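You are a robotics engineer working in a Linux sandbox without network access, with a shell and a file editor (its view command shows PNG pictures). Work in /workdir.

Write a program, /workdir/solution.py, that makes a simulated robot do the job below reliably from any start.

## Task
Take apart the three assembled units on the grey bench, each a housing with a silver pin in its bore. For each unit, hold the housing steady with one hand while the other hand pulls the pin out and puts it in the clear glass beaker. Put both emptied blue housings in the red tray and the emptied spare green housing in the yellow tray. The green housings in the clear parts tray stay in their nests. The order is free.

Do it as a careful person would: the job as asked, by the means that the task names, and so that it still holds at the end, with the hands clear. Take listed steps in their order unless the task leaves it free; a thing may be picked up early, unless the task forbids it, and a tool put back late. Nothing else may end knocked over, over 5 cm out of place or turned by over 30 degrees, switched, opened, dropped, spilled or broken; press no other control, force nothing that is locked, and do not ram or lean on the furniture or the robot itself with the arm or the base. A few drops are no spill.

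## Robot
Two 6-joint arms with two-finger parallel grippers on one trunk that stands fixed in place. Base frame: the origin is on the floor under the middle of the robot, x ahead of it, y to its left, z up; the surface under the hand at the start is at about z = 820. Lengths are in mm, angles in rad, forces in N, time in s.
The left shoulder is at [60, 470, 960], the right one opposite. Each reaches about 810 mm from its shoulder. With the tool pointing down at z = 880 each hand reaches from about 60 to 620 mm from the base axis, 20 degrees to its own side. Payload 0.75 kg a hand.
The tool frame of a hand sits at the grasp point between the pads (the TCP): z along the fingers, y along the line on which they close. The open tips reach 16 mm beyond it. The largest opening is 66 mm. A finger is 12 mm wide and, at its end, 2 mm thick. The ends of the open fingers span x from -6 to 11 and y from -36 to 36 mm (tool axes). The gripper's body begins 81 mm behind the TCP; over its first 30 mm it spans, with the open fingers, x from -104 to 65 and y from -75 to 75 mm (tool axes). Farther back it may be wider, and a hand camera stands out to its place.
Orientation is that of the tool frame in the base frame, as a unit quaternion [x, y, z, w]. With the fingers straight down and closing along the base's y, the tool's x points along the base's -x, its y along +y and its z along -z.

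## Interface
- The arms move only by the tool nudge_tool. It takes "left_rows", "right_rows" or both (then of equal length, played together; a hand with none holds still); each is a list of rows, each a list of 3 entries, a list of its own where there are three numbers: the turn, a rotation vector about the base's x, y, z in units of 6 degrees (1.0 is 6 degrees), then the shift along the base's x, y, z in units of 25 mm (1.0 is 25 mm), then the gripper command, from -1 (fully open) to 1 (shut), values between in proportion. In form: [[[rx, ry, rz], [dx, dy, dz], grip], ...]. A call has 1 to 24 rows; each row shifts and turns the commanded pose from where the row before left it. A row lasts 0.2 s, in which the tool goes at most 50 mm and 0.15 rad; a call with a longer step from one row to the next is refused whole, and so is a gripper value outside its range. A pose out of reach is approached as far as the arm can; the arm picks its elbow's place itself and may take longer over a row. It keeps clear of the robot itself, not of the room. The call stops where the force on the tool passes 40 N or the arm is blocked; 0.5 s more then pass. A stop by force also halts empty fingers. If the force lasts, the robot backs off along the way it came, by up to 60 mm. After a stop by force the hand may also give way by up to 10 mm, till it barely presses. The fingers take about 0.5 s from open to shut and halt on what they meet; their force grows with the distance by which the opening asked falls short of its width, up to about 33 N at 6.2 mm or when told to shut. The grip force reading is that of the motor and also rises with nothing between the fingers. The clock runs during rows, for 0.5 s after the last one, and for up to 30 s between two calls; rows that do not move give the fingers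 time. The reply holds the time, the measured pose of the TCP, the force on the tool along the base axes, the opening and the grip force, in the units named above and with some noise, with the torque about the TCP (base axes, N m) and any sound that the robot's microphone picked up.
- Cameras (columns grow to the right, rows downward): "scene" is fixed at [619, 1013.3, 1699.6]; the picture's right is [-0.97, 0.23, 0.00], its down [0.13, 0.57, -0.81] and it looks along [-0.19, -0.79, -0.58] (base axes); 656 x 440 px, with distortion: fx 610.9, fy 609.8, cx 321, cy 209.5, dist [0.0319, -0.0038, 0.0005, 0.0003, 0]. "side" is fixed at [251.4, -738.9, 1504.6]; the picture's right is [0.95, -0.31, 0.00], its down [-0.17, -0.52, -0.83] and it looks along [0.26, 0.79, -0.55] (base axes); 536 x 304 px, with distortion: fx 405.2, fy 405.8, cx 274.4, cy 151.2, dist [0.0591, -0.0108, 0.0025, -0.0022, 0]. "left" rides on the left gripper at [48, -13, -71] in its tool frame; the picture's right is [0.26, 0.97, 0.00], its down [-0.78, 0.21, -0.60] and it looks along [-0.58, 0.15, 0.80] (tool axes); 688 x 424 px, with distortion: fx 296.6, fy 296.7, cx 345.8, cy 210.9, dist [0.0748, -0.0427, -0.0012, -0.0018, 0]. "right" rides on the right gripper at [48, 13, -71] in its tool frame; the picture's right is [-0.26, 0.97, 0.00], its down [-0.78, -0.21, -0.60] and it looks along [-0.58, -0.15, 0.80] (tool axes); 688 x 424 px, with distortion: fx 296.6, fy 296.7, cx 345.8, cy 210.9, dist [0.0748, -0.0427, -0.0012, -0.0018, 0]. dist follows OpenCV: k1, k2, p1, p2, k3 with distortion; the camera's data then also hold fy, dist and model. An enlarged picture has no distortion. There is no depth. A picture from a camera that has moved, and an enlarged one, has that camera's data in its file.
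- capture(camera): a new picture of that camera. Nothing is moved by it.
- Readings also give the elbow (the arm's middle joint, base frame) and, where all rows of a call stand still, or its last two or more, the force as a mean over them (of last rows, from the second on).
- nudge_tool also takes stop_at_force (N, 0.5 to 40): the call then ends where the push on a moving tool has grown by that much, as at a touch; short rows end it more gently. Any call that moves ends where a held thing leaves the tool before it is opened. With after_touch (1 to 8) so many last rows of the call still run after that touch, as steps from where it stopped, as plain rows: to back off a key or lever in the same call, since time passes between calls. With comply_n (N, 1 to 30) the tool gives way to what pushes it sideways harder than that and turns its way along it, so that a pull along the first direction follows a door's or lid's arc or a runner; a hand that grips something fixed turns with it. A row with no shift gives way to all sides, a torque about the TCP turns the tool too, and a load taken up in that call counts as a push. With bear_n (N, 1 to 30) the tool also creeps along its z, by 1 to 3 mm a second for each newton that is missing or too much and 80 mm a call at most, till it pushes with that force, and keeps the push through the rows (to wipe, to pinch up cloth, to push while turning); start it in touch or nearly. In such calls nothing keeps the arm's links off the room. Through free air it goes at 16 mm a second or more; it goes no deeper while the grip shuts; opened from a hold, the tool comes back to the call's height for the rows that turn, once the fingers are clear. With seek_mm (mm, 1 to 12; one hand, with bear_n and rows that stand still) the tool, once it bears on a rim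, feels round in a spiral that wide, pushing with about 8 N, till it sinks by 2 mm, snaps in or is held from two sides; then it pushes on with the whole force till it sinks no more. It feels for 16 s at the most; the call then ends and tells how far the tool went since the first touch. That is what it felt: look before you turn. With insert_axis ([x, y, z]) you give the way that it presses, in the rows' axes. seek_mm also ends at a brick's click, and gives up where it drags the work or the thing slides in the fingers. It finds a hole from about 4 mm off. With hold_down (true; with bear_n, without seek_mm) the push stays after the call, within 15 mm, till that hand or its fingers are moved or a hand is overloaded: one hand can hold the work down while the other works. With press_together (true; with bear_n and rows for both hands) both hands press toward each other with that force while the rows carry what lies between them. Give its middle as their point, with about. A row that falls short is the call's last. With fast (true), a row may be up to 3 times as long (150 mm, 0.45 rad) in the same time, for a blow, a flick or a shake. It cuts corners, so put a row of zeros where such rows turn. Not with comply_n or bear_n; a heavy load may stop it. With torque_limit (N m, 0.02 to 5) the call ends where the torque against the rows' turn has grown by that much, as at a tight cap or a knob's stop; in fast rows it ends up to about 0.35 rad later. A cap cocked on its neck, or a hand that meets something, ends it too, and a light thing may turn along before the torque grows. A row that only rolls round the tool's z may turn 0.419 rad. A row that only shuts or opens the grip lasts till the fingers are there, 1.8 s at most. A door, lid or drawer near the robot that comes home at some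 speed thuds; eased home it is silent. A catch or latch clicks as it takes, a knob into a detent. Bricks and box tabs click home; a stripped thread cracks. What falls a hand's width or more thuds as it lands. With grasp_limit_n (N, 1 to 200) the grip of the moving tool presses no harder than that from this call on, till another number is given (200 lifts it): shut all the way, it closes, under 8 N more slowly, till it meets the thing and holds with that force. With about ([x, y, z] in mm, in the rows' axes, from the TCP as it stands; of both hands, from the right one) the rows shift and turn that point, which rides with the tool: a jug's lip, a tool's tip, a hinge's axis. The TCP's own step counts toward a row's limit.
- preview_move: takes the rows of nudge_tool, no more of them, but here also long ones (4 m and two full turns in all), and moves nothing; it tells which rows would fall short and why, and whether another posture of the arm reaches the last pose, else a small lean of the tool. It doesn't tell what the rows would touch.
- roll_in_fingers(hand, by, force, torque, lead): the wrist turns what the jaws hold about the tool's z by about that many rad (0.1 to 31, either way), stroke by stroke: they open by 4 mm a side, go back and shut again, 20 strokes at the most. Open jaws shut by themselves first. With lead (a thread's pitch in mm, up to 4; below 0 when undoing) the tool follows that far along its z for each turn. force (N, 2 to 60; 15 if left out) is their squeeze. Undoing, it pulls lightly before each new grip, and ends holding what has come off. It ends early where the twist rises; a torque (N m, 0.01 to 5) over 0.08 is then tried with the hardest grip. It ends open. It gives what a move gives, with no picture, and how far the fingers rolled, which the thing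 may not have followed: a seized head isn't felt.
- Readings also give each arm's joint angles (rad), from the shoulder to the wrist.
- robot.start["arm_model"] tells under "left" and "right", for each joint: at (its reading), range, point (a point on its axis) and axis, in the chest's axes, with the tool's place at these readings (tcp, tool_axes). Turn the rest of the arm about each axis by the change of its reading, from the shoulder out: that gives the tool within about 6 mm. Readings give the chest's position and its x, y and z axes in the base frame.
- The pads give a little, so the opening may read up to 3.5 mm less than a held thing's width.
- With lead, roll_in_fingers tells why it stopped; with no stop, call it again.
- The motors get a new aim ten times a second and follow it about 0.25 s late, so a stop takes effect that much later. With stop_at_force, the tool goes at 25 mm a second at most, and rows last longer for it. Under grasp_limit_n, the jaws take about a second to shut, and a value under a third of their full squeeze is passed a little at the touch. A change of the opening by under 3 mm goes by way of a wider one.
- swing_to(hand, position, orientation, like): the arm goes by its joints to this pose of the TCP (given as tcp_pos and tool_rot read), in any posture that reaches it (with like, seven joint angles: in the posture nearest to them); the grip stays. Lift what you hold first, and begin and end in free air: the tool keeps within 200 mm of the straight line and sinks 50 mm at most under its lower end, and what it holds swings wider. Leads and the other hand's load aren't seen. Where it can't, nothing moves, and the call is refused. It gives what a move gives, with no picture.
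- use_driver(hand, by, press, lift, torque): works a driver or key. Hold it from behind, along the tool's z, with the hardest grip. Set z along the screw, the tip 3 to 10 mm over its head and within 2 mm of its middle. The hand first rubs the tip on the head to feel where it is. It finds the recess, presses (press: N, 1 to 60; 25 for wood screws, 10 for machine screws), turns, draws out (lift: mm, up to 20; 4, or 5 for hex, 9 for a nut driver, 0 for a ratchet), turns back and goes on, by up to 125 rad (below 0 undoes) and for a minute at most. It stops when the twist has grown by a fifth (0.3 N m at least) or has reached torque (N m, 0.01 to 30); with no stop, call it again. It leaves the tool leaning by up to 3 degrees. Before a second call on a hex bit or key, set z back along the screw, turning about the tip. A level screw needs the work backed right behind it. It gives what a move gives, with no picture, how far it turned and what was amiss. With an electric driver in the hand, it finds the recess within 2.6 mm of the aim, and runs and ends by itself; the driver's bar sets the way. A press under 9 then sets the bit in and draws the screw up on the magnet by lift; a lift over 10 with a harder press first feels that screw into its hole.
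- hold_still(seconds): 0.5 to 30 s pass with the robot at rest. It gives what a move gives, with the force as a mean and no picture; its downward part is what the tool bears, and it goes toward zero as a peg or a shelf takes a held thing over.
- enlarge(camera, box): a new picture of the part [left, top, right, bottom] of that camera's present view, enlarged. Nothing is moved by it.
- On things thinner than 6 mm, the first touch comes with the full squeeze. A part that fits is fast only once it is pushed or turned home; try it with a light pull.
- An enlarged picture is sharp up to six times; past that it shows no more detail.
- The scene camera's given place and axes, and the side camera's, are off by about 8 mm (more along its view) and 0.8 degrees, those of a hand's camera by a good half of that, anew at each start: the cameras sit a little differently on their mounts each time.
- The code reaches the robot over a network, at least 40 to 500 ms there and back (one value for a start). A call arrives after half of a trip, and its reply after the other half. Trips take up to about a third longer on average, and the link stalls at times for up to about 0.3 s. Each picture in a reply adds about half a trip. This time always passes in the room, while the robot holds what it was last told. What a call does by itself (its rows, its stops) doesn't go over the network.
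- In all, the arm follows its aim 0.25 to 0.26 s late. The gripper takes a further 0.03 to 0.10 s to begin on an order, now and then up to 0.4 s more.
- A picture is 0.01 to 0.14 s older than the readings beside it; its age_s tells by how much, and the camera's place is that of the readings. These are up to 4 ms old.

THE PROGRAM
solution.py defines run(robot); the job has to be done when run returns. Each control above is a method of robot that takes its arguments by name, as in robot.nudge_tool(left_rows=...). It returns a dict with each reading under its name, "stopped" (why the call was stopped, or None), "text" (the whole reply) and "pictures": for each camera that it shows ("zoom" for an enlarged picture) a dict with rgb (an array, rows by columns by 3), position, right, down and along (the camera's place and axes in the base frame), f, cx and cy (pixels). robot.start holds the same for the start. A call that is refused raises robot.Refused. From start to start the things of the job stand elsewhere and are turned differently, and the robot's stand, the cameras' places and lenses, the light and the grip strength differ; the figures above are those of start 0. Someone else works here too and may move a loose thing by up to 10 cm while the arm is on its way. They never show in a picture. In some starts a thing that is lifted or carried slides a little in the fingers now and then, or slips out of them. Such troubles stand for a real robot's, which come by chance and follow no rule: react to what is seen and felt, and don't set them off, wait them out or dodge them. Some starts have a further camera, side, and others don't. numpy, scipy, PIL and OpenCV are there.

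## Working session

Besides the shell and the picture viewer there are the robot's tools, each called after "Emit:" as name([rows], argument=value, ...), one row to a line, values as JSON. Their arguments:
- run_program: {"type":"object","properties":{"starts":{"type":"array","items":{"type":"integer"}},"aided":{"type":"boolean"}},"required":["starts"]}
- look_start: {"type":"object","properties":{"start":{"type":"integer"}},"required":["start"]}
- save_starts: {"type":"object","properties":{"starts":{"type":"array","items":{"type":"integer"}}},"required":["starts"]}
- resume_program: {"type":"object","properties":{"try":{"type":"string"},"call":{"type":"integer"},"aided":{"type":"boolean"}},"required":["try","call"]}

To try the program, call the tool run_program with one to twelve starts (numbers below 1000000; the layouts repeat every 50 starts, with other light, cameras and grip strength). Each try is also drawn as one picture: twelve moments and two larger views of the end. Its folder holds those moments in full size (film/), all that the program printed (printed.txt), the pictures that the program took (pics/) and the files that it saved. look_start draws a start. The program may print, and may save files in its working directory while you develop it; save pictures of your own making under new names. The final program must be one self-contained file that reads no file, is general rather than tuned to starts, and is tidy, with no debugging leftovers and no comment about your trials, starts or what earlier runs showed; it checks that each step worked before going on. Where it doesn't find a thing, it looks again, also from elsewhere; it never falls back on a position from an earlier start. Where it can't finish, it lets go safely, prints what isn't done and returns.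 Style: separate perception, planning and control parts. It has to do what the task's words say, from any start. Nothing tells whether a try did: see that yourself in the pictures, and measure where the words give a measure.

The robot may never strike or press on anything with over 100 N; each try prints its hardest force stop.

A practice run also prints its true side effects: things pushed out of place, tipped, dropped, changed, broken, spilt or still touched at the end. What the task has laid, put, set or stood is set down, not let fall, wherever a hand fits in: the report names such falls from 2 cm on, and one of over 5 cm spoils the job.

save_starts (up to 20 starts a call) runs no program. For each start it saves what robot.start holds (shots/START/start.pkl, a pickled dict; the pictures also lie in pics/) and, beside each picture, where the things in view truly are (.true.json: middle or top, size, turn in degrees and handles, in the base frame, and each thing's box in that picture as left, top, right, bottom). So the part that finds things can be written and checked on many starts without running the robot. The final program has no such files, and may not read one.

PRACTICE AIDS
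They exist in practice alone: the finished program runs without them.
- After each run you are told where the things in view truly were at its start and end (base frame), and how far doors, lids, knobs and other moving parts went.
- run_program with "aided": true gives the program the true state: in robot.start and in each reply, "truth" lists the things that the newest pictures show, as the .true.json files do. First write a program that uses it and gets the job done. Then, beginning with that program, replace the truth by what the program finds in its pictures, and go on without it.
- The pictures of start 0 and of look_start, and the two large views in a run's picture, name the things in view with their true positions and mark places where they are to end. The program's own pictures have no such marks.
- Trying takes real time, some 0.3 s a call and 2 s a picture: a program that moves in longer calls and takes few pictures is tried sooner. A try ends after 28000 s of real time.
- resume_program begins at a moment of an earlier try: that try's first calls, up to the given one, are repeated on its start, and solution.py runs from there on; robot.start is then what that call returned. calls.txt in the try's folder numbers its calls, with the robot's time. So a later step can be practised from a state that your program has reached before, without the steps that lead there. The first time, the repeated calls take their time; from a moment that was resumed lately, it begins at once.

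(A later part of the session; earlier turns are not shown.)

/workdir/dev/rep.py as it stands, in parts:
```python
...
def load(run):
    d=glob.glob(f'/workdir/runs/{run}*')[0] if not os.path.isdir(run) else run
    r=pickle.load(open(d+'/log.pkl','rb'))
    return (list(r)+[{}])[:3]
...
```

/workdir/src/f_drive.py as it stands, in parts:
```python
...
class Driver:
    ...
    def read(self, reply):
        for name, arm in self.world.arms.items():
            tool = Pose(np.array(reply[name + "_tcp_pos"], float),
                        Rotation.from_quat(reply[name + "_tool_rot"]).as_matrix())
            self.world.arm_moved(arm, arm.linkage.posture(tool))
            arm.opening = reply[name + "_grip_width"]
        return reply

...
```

```bash
cd /workdir; grep -v ' go \| see \|touch' runs/025_start53/trace.txt | sed -E 's/  +/ /g' | cut -c1-150 | awk '/stray/{n++; if(n%6!=1) next} {print}' | head -60
```

```text
[0] TAKE_STOCK cpu 1
[0] SURVEY cpu 1
[16] put yellow [589.8 156.3 820. ] -> [589.8 156.3 820. ] 60
[17] mount [-0.4 0.2 0.4 5. 0.2 -0.2] 1.0
[17] mount [-0.3 0.1 0.1 2.6 2.3 3.6] 0.98
[17] put beaker [489. -2. 820.] -> [489. -2. 820.] 0
[17] beaker [(array([490.1, -1.4, 819.6]), 'd[ 5.1 -0.4]')]
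[19] TAKE_APART cpu 10
[19] HOLD right blue cpu 14
[27] opening right 39.5 -> 47.1
[27] PULL left blue cpu 16
[36] opening left 16.5 -> 24.0
[37] SABOTAGE pin [ 363.9 -152.8 857.9]
[39] SETBACK the left hand lost its load
[39] TAKE_STOCK cpu 17
[40] opening left 46.0 -> 45.8
[44] opening right 66.0 -> 65.9
[51] SEARCH_FOR cpu 19
[53] bore 0.07
[55] stray [ 363.4 -154.3 820. ] 0.19 [ 362.5 -123.6 848.5] [ 0. 0. 10.] 
[67] stray [470. 90. 820.] 0.13 [380.4 115.4 832.5] [-0. 10. 0.] 
[79] stray [630. 270. 820.] 0.19 [590.4 313. 832.5] [-9.7 2.6 0. ] 
[79] TAKE_STOCK cpu 90
[83] SEARCH_FOR cpu 91
[85] bore 0.05
[97] stray [310. 90. 820.] 0.11 [380.8 114.2 832.5] [ 0.2 10. 0. ] 
[109] stray [470. 270. 820.] 0.17 [534.4 309.3 832.5] [9.8 2.2 0. ] 
[111] TAKE_STOCK cpu 162
[115] SEARCH_FOR cpu 163
[117] bore 0.06
[127] stray [ 470. -270. 820.] 0.16 [ 559.7 -359.3 832.5] [10. 0.2 0. ] 
[139] stray [310. 270. 820.] 0.13 [215.5 325.7 832.5] [-0.1 10. 0. ] 
[143] TAKE_STOCK cpu 230
[147] SEARCH_FOR cpu 231
[149] bore 0.05
[157] stray [ 310. -270. 820.] 0.07 [ 216.1 -180.5 832.5] [ 0.1 10. 0. ] 
[169] stray [630. 90. 820.] 0.1 [564.1 90.5 832.5] [-8.6 5.1 0. ] 
[175] TAKE_STOCK cpu 297
[179] CLEAR_AWAY blue cpu 299
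[185] opening right 27.700000000000003 -> 35.5
[186] SET_DOWN right cpu 303
[193] lower 0.0 foot 1
[193] put blue [ 363.8 -151.5 818.8] -> [ 525.6 -134.4 823. ] 81
[194] opening right 48.2 -> 48.8
[199] TAKE_STOCK cpu 305
[204] TAKE_APART cpu 307
[204] HOLD right blue cpu 310
[216] opening right 39.5 -> 47.0
[216] PULL left blue cpu 312
[223] opening left 16.5 -> 23.9
[225] DROP left left cpu 313
[237] lower 0.0 foot 70
[241] lower 0.0 foot 44
[242] opening left 29.5 -> 30.0
[249] opening right 66.0 -> 65.7
[252] TAKE_STOCK cpu 315
[257] pins [('b', [11, -17, 31], 0)] 2 [0.15, 0.13, 0.17, 0.15, 0.47] true [([10, -14, 32], 0)]
[257] CLEAR_AWAY blue cpu 319
[266] opening right 27.700000000000003 -> 35.7
[267] SET_DOWN right cpu 322
```

```bash
cd /workdir; awk '{n=substr($1,2)+0} n>=280 && n<=345' runs/025_start50/trace.txt | grep -v ' go \|touch' | sed -E 's/  +/ /g' | cut -c1-190 | head -40; cat dev/show2.py
```

```text
[292] opening right 39.5 -> 46.5
[292] PULL left green cpu 324
[294] see left #294 red [ 626.7 -181.7 820.9] d[ 4.7 -4.7] y0 | yellow [483.8 175.3 820.7] d[5.8 2.3] y-0 | green [363.2 111.5 820. ] d[2.2 1.5] y-0
[296] see left #296 yellow [483.8 175.2 820.8] d[5.8 2.2] y-0 | green? [363.1 111.6 819.9] d[2.1 1.6] y-0
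[298] opening left 16.5 -> 23.7
[299] SABOTAGE pin [363.1 109.9 856.4]
[301] SETBACK the left hand lost its load
[301] TAKE_STOCK cpu 326
[302] opening left 46.0 -> 45.7
[306] opening right 66.0 -> 66.0
[310] see fixed #310 red [ 626.7 -181.7 820.9] d[ 4.7 -4.7] y0 | yellow [483.7 175.3 820.8] d[5.7 2.3] y-0 | blue [ 621.5 -207.3 823.3] d[ 4.5 -5.3] y-0 | green [363.4 111.4 819.8] d[2.4 1.4
[311] see fixed #311 red [ 626.7 -181.7 820.9] d[ 4.7 -4.7] y0 | yellow [483.7 175.3 820.8] d[5.7 2.3] y-0 | blue [ 621.5 -207.3 823.3] d[ 4.5 -5.3] y-0 | blue [ 649.5 -136.5 823.2] d[ 5.5 -
[313] pins [('b', [9, -16, 31], 1)] 2 [0.59] true [([9, -16, 32], 0)]
[313] SEARCH_FOR cpu 330
[315] bore 0.04
[317] stray [363.2 110. 820. ] 0.12 [354.5 97.6 832.5] [2. 9.8 0. ] 
[319] stray [310. 90. 820.] 0.12 [381.3 121.8 832.5] [ 0.3 10. 0. ] 
[321] stray [470. 90. 820.] 0.1 [381.2 122.5 832.5] [-0.2 10. 0. ] 
[323] stray [310. 270. 820.] 0.07 [216.8 358.4 832.5] [-0.1 10. 0. ] 
[325] stray [470. 270. 820.] 0.19 [534.3 329. 832.5] [10. 0.1 0. ] 
[327] stray [310. -90. 820.] 0.47 [356.8 -83.2 832.5] [-0.1 10. 0. ] [([355.0, -88.0, 833.0], 90, -180.0), ([581.0, -17.0, 852.0], 0, -49.0), ([364.0, 117.0, 859.0], 21, -87.0)]
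[329] stray [470. -90. 820.] 0.07 [365.1 -76.6 844. ] [ 0. 0. 10.] 
[331] stray [630. 90. 820.] 0.03 [567.6 10.4 832.5] [-3.1 9.5 0. ] 
[333] stray [630. 270. 820.] 0.18 [570.5 273.9 832.5] [-10. 0.1 -0. ] 
[335] stray [630. -90. 820.] 0.09 [ 717.7 -109.2 832.5] [-0.5 10. 0. ] 
[337] stray [ 310. -270. 820.] 0.09 [ 214.8 -229.9 832.5] [ 0.2 10. 0. ] 
[339] stray [ 470. -270. 820.] 0.22 [ 550.7 -347.5 832.5] [-10. 0.2 -0. ] 
[341] stray [ 630. -270. 820.] 0.22 [ 550.2 -334.3 832.5] [-10. 0.1 -0. ] 
[341] TAKE_STOCK cpu 398
[342] see fixed #342 red [ 626.6 -181.8 820.9] d[ 4.6 -4.8] y0 | yellow [483.7 175.3 820.8] d[5.7 2.3] y-0 | blue [ 621.5 -207.3 823.3] d[ 4.5 -5.3] y-0 | green [363.3 111.3 819.7] d[2.3 1.3
[343] see fixed #343 red [ 626.7 -181.7 820.9] d[ 4.7 -4.7] y0 | yellow [483.7 175.3 820.8] d[5.7 2.3] y-0 | blue [ 621.5 -207.3 823.3] d[ 4.5 -5.3] y-0 | blue [ 649.5 -136.5 823.2] d[ 5.5 -
[345] pins [('b', [9, -16, 31], 0)] 2 [0.22, 0.05, 0.22, 0.09, 0.56] true [([9, -16, 32], 0)]
[345] FETCH cpu 400
exec(open('/workdir/dev/rep.py').read())
# show2.py cols scale run:idx ...
ims=[]; cache={}
for a in sys.argv[3:]:
    r,idx=a.split(':')
    start,log,snap=load(r); START[0]=start
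    for i in map(int,idx.split(',')):
        if i in snap:
            w,v=restore(start,log,snap,i); w.observe(v); ims.append(overlay(w,v))
        elif log[i-1][0] in('capture','enlarge'):
            im=pic(log[i-1][2])['rgb'][...,::-1].copy(); cv2.putText(im,str(i),(3,14),0,0.5,(0,255,255),1); ims.append(im)
mosaic(ims,int(sys.argv[1]),sc=float(sys.argv[2]))
```

```bash
cd /workdir; awk '{n=substr($1,2)+0} n>=330' runs/025_start53/trace.txt | grep -v ' see \|touch' | sed -E 's/  +/ /g' | cut -c1-150 | awk '/stray/{n++; if(n>1) next} {print}' | head -40; cat > dev/pinpath.py <<'E'
exec(open('/workdir/dev/rep.py').read())
start,log,snap=load(sys.argv[1]); last=None
for i,(n,kw,e) in enumerate(log,1):
    if int(sys.argv[2])<=i<=int(sys.argv[3]) and isinstance(e,dict) and e.get('truth'):
        s=[(t['name'][:7],[int(x) for x in t['centre']],t['tilt']) for t in e['truth'] if sys.argv[4] in t['name']]
        if s!=last and s: print(i,n,s)
        last=s
E
OMP_NUM_THREADS=1 python dev/pinpath.py 025_start53 330 710 short;  OMP_NUM_THREADS=1 python dev/pinpath.py 025_start53 30 200 'aluminium pin' | cut -c1-150 | head -12
```

```text
[331] stray [630. 90. 820.] 0.05 [550.1 97.9 832.5] [-8.5 5.3 0. ] 
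[341] TAKE_STOCK cpu 410
[345] pins [('b', [11, -16, 32], 1)] 2 [0.11, 0.02, 0.13, 0.03, 0.48] true [([10, -14, 32], 0)]
[345] SEARCH_FOR cpu 413
[347] bore 0.28
[373] TAKE_STOCK cpu 478
[377] pins [('b', [11, -16, 31], 1)] 2 [0.12, 0.02, 0.13, 0.06, 0.48] true [([10, -14, 32], 0)]
[377] SEARCH_FOR cpu 482
[379] bore 0.27
[405] TAKE_STOCK cpu 571
[409] pins [('b', [11, -16, 31], 1)] 2 [0.11, 0.03, 0.11, 0.06, 0.48] true [([10, -14, 32], 0)]
[409] SEARCH_FOR cpu 576
[411] bore 0.27
[437] TAKE_STOCK cpu 663
[441] pins [('b', [11, -16, 32], 1)] 2 [0.11, 0.02, 0.13, 0.06, 0.49] true [([10, -14, 32], 0)]
[441] CLEAR_AWAY green cpu 666
[444] go left x1 0.9 [-0.8 0.2 0.5]
[449] go left x4 0.8 [ 0.2 -0.1 0.8]
[450] opening left 31.5 -> 40.3
[451] SET_DOWN left cpu 669
[456] go left x2 1.9 [-1.2 0.2 -1.5]
[458] go left x2 3.9 [-2.3 1.9 -2.5]
[459] go left x1 2.3 [ 0.2 -1. 2. ]
[460] go left x1 1.7 [ 1.1 -1.2 0.6]
[460] lower 0.0 foot 5
[460] put green [361.7 109.7 820.6] -> [576.9 185.6 823. ] 110
[461] opening left 52.0 -> 51.9
[465] TAKE_STOCK cpu 671
[470] pins [('b', [11, -16, 31], 0)] 2 [0.48] true [([10, -14, 32], 0)]
[470] SEARCH_FOR cpu 674
[496] TAKE_STOCK cpu 745
[500] pins [('b', [11, -16, 31], 0)] 2 [0.16, 0.14, 0.17, 0.19, 0.48] true [([10, -14, 32], 0)]
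[500] SEARCH_FOR cpu 748
[526] TAKE_STOCK cpu 813
[530] pins [('b', [11, -16, 31], 1)] 2 [0.17, 0.15, 0.18, 0.19, 0.48] true [([10, -14, 32], 0)]
[530] SEARCH_FOR cpu 816
[556] TAKE_STOCK cpu 878
[560] pins [('b', [11, -16, 31], 1)] 2 [0.16, 0.15, 0.17, 0.19, 0.49] true [([10, -14, 32], 0)]
[560] SEARCH_FOR cpu 881
[586] TAKE_STOCK cpu 943
330 enlarge [('short a', [360, 96, 864], 0)]
451 nudge_tool [('short a', [361, 97, 928], 0)]
452 nudge_tool [('short a', [558, 184, 935], 1)]
453 capture [('short a', [559, 184, 935], 1)]
454 nudge_tool [('short a', [578, 172, 914], 0)]
455 nudge_tool [('short a', [579, 173, 883], 1)]
456 nudge_tool [('short a', [578, 172, 884], 1)]
457 nudge_tool [('short a', [579, 172, 883], 0)]
458 nudge_tool [('short a', [576, 174, 876], 2)]
459 nudge_tool [('short a', [579, 171, 875], 0)]
460 nudge_tool [('short a', [580, 171, 868], 0)]
30 nudge_tool [('alumini', [361, -149, 848], 0), ('alumini', [360, -20, 848], 0), ('short a', [360, 110, 844], 0)]
36 nudge_tool [('alumini', [360, -150, 849], 1), ('alumini', [360, -20, 848], 0), ('short a', [360, 110, 844], 0)]
37 nudge_tool [('alumini', [361, -151, 886], 1), ('alumini', [360, -20, 848], 0), ('short a', [360, 110, 844], 0)]
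38 nudge_tool [('alumini', [360, -141, 865], 19), ('alumini', [360, -20, 848], 0), ('short a', [360, 110, 844], 0)]
39 nudge_tool [('alumini', [360, -142, 866], 19), ('alumini', [360, -20, 848], 0), ('short a', [360, 110, 844], 0)]
42 nudge_tool [('alumini', [360, -142, 866], 18), ('alumini', [360, -20, 848], 0), ('short a', [360, 110, 844], 0)]
185 nudge_tool [('alumini', [361, -142, 866], 18), ('alumini', [360, -20, 848], 0), ('short a', [360, 110, 844], 0)]
186 nudge_tool [('alumini', [360, -141, 930], 18), ('alumini', [360, -20, 848], 0), ('short a', [360, 110, 844], 0)]
187 nudge_tool [('alumini', [501, -141, 941], 17), ('alumini', [360, -20, 848], 0), ('short a', [360, 110, 844], 0)]
188 capture [('alumini', [502, -141, 942], 17), ('alumini', [360, -20, 848], 0), ('short a', [360, 110, 844], 0)]
189 nudge_tool [('alumini', [520, -126, 918], 18), ('alumini', [360, -20, 848], 0), ('short a', [360, 110, 844], 0)]
190 nudge_tool [('alumini', [524, -126, 888], 17), ('alumini', [360, -20, 848], 0), ('short a', [360, 110, 844], 0)]
```

```bash
cd /workdir; awk '{n=substr($1,2)+0} n>=278 && n<=318' runs/025_start53/trace.txt | grep -v ' see \|touch' | sed -E 's/  +/ /g' | cut -c1-130 | head -24; OMP_NUM_THREADS=1 python dev/pinpath.py 025_start53 290 330 short; cat dev/rep.py; OMP_NUM_THREADS=1 python dev/show2.py 4 0.6 025_start53:52,53,346,347 025_start50:314,315
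```

```text
[279] TAKE_STOCK cpu 324
[284] pins [('b', [11, -15, 32], 1)] 2 [0.49] true [([10, -14, 32], 0)]
[284] TAKE_APART cpu 327
[284] HOLD left green cpu 330
[287] go left x1 1.3 [-1.1 0.1 0.7]
[291] go left x3 1.0 [-0.7 -0.2 0.7]
[294] opening left 39.5 -> 46.8
[294] PULL right green cpu 332
[297] go right x1 1.8 [-1.1 0.1 -1.4]
[300] go right x2 0.9 [-0.1 0.6 -0.6]
[301] opening right 16.5 -> 23.9
[303] STOP stopped in row 5 (right hand): the held thing left the tool; the commanded pose is now the measured one
[303] SETBACK the right hand lost its load
[303] TAKE_STOCK cpu 333
[304] opening right 46.0 -> 46.1
[306] opening left 66.0 -> 65.8
[313] pins [('b', [11, -16, 31], 1)] 2 [0.48] true [([10, -14, 32], 0)]
[313] SEARCH_FOR cpu 337
[315] bore 0.28
[317] stray [358.2 77.9 820. ] 0.25 [354.4 81.2 844. ] [ 0. 0. 10.] 
290 nudge_tool [('short a', [360, 110, 844], 0)]
301 nudge_tool [('short a', [360, 109, 844], 0)]
302 nudge_tool [('short a', [359, 109, 883], 0)]
303 nudge_tool [('short a', [360, 96, 864], 0)]
"""replay helpers: exec this after load"""
import glob,pickle,json,sys,time,os
exec(''.join(open(f).read() for f in sorted(glob.glob('/workdir/src/[a-z]_*.py'))))
VERBOSE=True
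def load(run):
    d=glob.glob(f'/workdir/runs/{run}*')[0] if not os.path.isdir(run) else run
    r=pickle.load(open(d+'/log.pkl','rb'))
    return (list(r)+[{}])[:3]
def pic(e):
    (k,p),=e['pictures'].items()
    return dict(p,rgb=cv2.imdecode(p['rgb'],1))
class Replay:
    """returns the logged replies in order; extra or missing moves are skipped over"""
    class Refused(Exception): pass
    def __init__(s,start,log): s.start=start; s.log=log; s.i=0
    def __getattr__(s,name):
        def call(**kw):
            if name in('capture','enlarge'):
                while s.log[s.i][0] not in('capture','enlarge'): s.i+=1
            elif s.i>=len(s.log) or s.log[s.i][0]!=name: return dict(s.log[s.i-1][2],stopped=None,pictures={})
            n,k,e=s.log[s.i]; s.i+=1
            return dict(e,pictures={k:dict(p,rgb=cv2.imdecode(p['rgb'],1)) for k,p in e['pictures'].items()})
        return call
def nominal(c):
    S=START[0]; return Pose(np.array(S[c+'_tcp_pos']),Rotation.from_quat(S[c+'_tool_rot']).as_matrix()).inverse()@View(S['pictures'][c],None).stated
START=[None]
def restore(start,log,snap,index):
    START[0]=start
    S=snap[index]; w=World(start)
    for kind,p,R,err,wp,car,slot in S['things']:
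        t=w.add(kind,Pose(p,R)); t.errors=err.copy(); t.with_pin=wp; t.carried=car; w.estimator.slots[t]=slot
    for n,(err,mp,mR,post,op) in S['arms'].items():
        a=w.arms[n]; a.errors=err.copy(); a.mount=Pose(mp,mR); a.posture=post; a.opening=op
    for n,e in S['cams'].items(): w.cameras[n].errors=e.copy()
    w.estimator.covariance=S['cov'].copy(); w.row=S['row']
    LOG[:]=log[:index]
    w.dropped,w.strays=[[Pin(*p) for p in L] for L in S.get('pins',[[],[]])]
    for n,(col,p,R,k) in S.get('loads',{}).items(): w.arms[n].load=Load(col,Pose(p,R),None if k is None else w.things[k])
    if 'loads' not in S:
        for a in w.arms.values():
            if 22<a.opening<25: a.load=Load('blue',hand_pose(48*UP,0,44).inverse())
    return w,view_at(w,log,index)
def view_at(w,log,index):
    name,kw,e=log[index-1]; c=kw['camera']
    if c in SIDES:
        a=w.arms[c]; v=View(pic(e),a); v.posture=a.linkage.posture(v.stated@nominal(c).inverse()); a.hide_fingers(v)
    else: v=View(pic(e),w.cameras[c])
    v.index=index; return v
def canvas(v,k=1): return cv2.resize(np.clip(v.image,0,255).astype(np.uint8)[...,::-1],None,fx=k,fy=k,interpolation=cv2.INTER_CUBIC).copy()
def poly(im,px,col,k=1,hull=True):
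    px=px[(px>-3000).all(1)]
    if len(px)<3: return
    q=(((px+.5)*k-.5)*16).astype(np.int32)
    cv2.polylines(im,[cv2.convexHull(q) if hull else q],True,col,1,cv2.LINE_AA,4)
def overlay(w,v,k=1,im=None):
    im=canvas(v,k) if im is None else im
    cs,_=cv2.findContours(v.hidden.astype(np.uint8),cv2.RETR_LIST,cv2.CHAIN_APPROX_SIMPLE); cv2.drawContours(im,[(c*k).astype(np.int32) for c in cs],-1,(255,200,0),1)
    for t in w.things:
        col=(255,0,255) if t.seen_in is v else (255,255,255)
        parts=[RIM,circle(24,BEAKER_FLOOR)] if t.kind=='beaker' else SOLIDS[t.kind]+([PIN_SOLID[t.kind]] if t.with_pin else [])
        for part in parts: poly(im,v.pixels(t.pose.place(part)),col,k)
    cv2.putText(im,str(v.index),(3,14),0,0.5,(0,255,255),1)
    return im
def mosaic(ims,n,out='/workdir/dev/m.png',sc=1):
    ims=[cv2.resize(i,None,fx=sc,fy=sc,interpolation=cv2.INTER_AREA) for i in ims]
    h=max(i.shape[0] for i in ims); w=max(i.shape[1] for i in ims)
    M=np.zeros((h*((len(ims)+n-1)//n),w*n,3),np.uint8)
    for k,i in enumerate(ims): M[k//n*h:k//n*h+i.shape[0],k%n*w:k%n*w+i.shape[1]]=i
    cv2.imwrite(out,M)
```

View /workdir/dev/m.png

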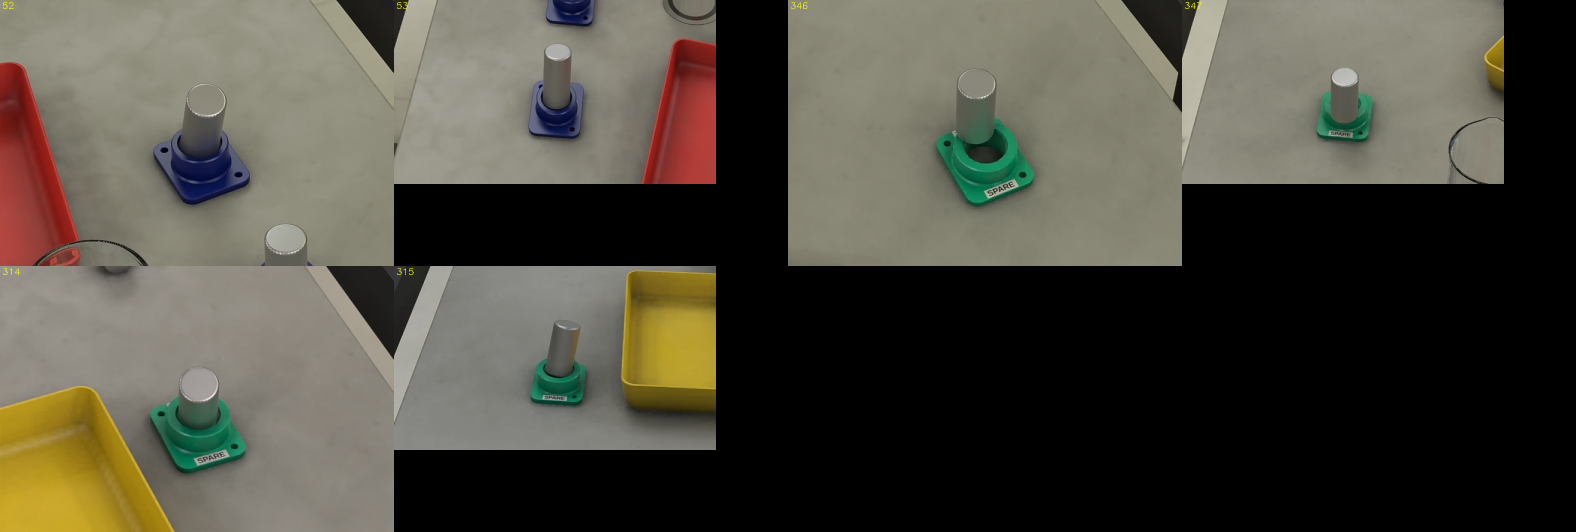

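```bash
cd /workdir; grep -v ' see \|touch\| go \|opening\|TAKE_STOCK\| pins \|lower\| put ' runs/025_start50/trace.txt | sed -E 's/  +/ /g' | awk '/stray/{ if (prev ~ /stray/ && $0 !~ /\(/) {prev=$0; next} } {print; prev=$0}' | cut -c1-140 | sed -n 7,50p; OMP_NUM_THREADS=1 python dev/pinpath.py 025_start50 34 345 'aluminium pin' | grep -v short.*short | cut -c1-110 | awk '{k=$4 $5 $6 $7} k!=p{print} {p=k}' | head -8; OMP_NUM_THREADS=1 python dev/show2.py 4 0.55 025_start50:52,53,54,55
```

```text
[27] PULL left blue cpu 15
[35] SABOTAGE pin [ 362.5 -119.6 894.7]
[37] SETBACK the left hand lost its load
[47] SEARCH_FOR cpu 18
[49] bore -0.19
[51] stray [ 362.7 -117.1 820. ] 0.37 [358.1 -70.7 832.5] [-0.3 10. 0. ] 
[79] SEARCH_FOR cpu 89
[81] bore -0.19
[83] stray [ 362.7 -117.1 820. ] 0.37 [358.5 -71.4 832.5] [-0.2 10. 0. ] 
[111] SEARCH_FOR cpu 160
[113] bore -0.2
[115] stray [ 362.7 -117.1 820. ] 0.37 [358.5 -71.6 832.5] [-0.2 10. 0. ] 
[143] SEARCH_FOR cpu 226
[145] bore -0.19
[147] stray [ 362.7 -117.1 820. ] 0.37 [358.5 -72.3 832.5] [-0.2 10. 0. ] 
[175] CLEAR_AWAY blue cpu 296
[182] SET_DOWN right cpu 298
[200] TAKE_APART cpu 301
[200] HOLD right blue cpu 304
[209] PULL left blue cpu 305
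[217] DROP left left cpu 306
[250] CLEAR_AWAY blue cpu 313
[257] SET_DOWN right cpu 317
[275] TAKE_APART cpu 322
[275] HOLD right green cpu 323
[292] PULL left green cpu 324
[299] SABOTAGE pin [363.1 109.9 856.4]
[301] SETBACK the left hand lost its load
[313] SEARCH_FOR cpu 330
[315] bore 0.04
[317] stray [363.2 110. 820. ] 0.12 [354.5 97.6 832.5] [2. 9.8 0. ] 
[327] stray [310. -90. 820.] 0.47 [356.8 -83.2 832.5] [-0.1 10. 0. ] [([355.0, -88.0, 833.0], 90, -180.0), ([581.0, -17.0, 852.0], 0, -49.0)
[345] FETCH cpu 400
[348] stray [356.8 -83.2 820. ] 0.72 [357.7 -96.9 832.5] [ 0.1 10. 0. ] [([355.0, -88.0, 833.0], 90, -180.0), ([581.0, -17.0, 852.0], 0, -49
[352] DROP right cpu 410
[379] CLEAR_AWAY green cpu 421
[389] SET_DOWN left cpu 425
[406] SEARCH_FOR cpu 435
[408] stray [ 362.7 -117.1 820. ] -0.21 [ 436.5 -181.4 832.5] [-9.8 1.9 0. ] 
[436] SEARCH_FOR cpu 537
[438] stray [ 362.7 -117.1 820. ] -0.2 [ 448.8 -174.3 832.5] [10. -0.7 0. ] 
[466] SEARCH_FOR cpu 631
[468] stray [ 362.7 -117.1 820. ] -0.21 [ 441.1 -173.5 832.5] [-9.9 1.2 0. ] 
[496] SEARCH_FOR cpu 708
34 nudge_tool [('alumini', [360, -152, 893], 1), ('alumini', [360, -20, 848], 0), ('short a', [360, 110, 844],
35 nudge_tool [('alumini', [359, -117, 924], 2), ('alumini', [360, -20, 848], 0), ('short a', [360, 110, 844],
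36 nudge_tool [('alumini', [355, -67, 835], 84), ('alumini', [360, -19, 848], 0), ('short a', [360, 110, 844],
215 nudge_tool [('alumini', [356, -68, 835], 84), ('alumini', [363, -20, 849], 0), ('short a', [360, 110, 844]
238 nudge_tool [('alumini', [355, -68, 835], 84), ('alumini', [581, -17, 852], 0), ('short a', [360, 110, 844]
242 nudge_tool [('alumini', [356, -68, 835], 84), ('alumini', [581, -17, 852], 0), ('short a', [360, 110, 844]
256 nudge_tool [('alumini', [355, -68, 835], 84), ('alumini', [581, -17, 852], 0), ('short a', [360, 110, 844]
257 nudge_tool [('alumini', [355, -88, 833], 90), ('alumini', [581, -17, 852], 0), ('short a', [360, 110, 844]
```

View /workdir/dev/m.png

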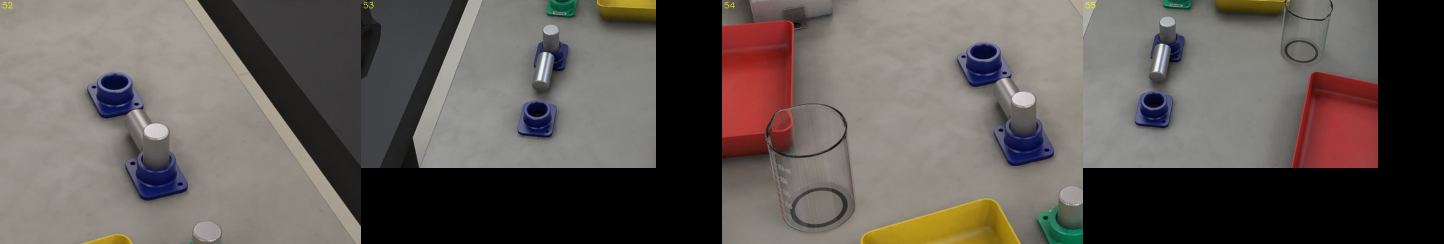

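```bash
cd /workdir; cat > dev/t_bk.py <<'E'
import glob,pickle,sys,numpy as np
for d in sorted(sum((glob.glob(f'/workdir/runs/{r}*start*') for r in sys.argv[1:]),[])):
    try: log=pickle.load(open(d+'/log.pkl','rb'))[1]
    except Exception as e: continue
    B=[(i,t['centre'][0],t['centre'][1],t['yaw']) for i,(n,kw,e) in enumerate(log,1) if isinstance(e,dict) for t in e.get('truth') or [] if t['name']=='lab beaker']
    if not B: continue
    w=lambda a:(a+180)%360-180
    ev=[(b[0],int(np.hypot(b[1]-a[1],b[2]-a[2])),int(w(b[3]-a[3]))) for a,b in zip(B,B[1:]) if np.hypot(b[1]-a[1],b[2]-a[2])>6 or abs(w(b[3]-a[3]))>5]
    tot=(int(np.hypot(B[-1][1]-B[0][1],B[-1][2]-B[0][2])),int(w(B[-1][3]-B[0][3])))
    if tot[0]>12 or abs(tot[1])>8: print(d.split('/')[-1],tot,ev)
    else: print('.',end='')
E
OMP_NUM_THREADS=1 timeout 500 python dev/t_bk.py 018 019 020 021 024 025
```

```text
.......019_start11 (16, 4) [(195, 17, 9), (219, 8, 2), (221, 9, 0)]
......019_start18 (18, -3) [(43, 8, 0)]
........020_start27 (13, -3) [(142, 11, -2)]
020_start28 (33, 11) [(50, 15, 4), (109, 6, 2), (180, 7, 11), (182, 8, 0), (199, 7, 0)]
....020_start67 (31, 9) [(48, 13, 2), (142, 7, 3)]
..021_start28 (16, -1) []
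...024_start100 (16, 7) [(143, 11, 11), (213, 6, 0)]
024_start102 (13, -7) [(124, 12, -6)]
....024_start113 (17, 0) [(50, 13, 0)]
..024_start122 (13, 2) [(55, 11, 2)]
..025_start25 (19, -18) [(87, 11, -1), (202, 5, -9), (286, 5, -7)]
...025_start58 (38, 49) [(44, 36, 51)]
025_start59 (21, -1) [(44, 20, -2)]
```

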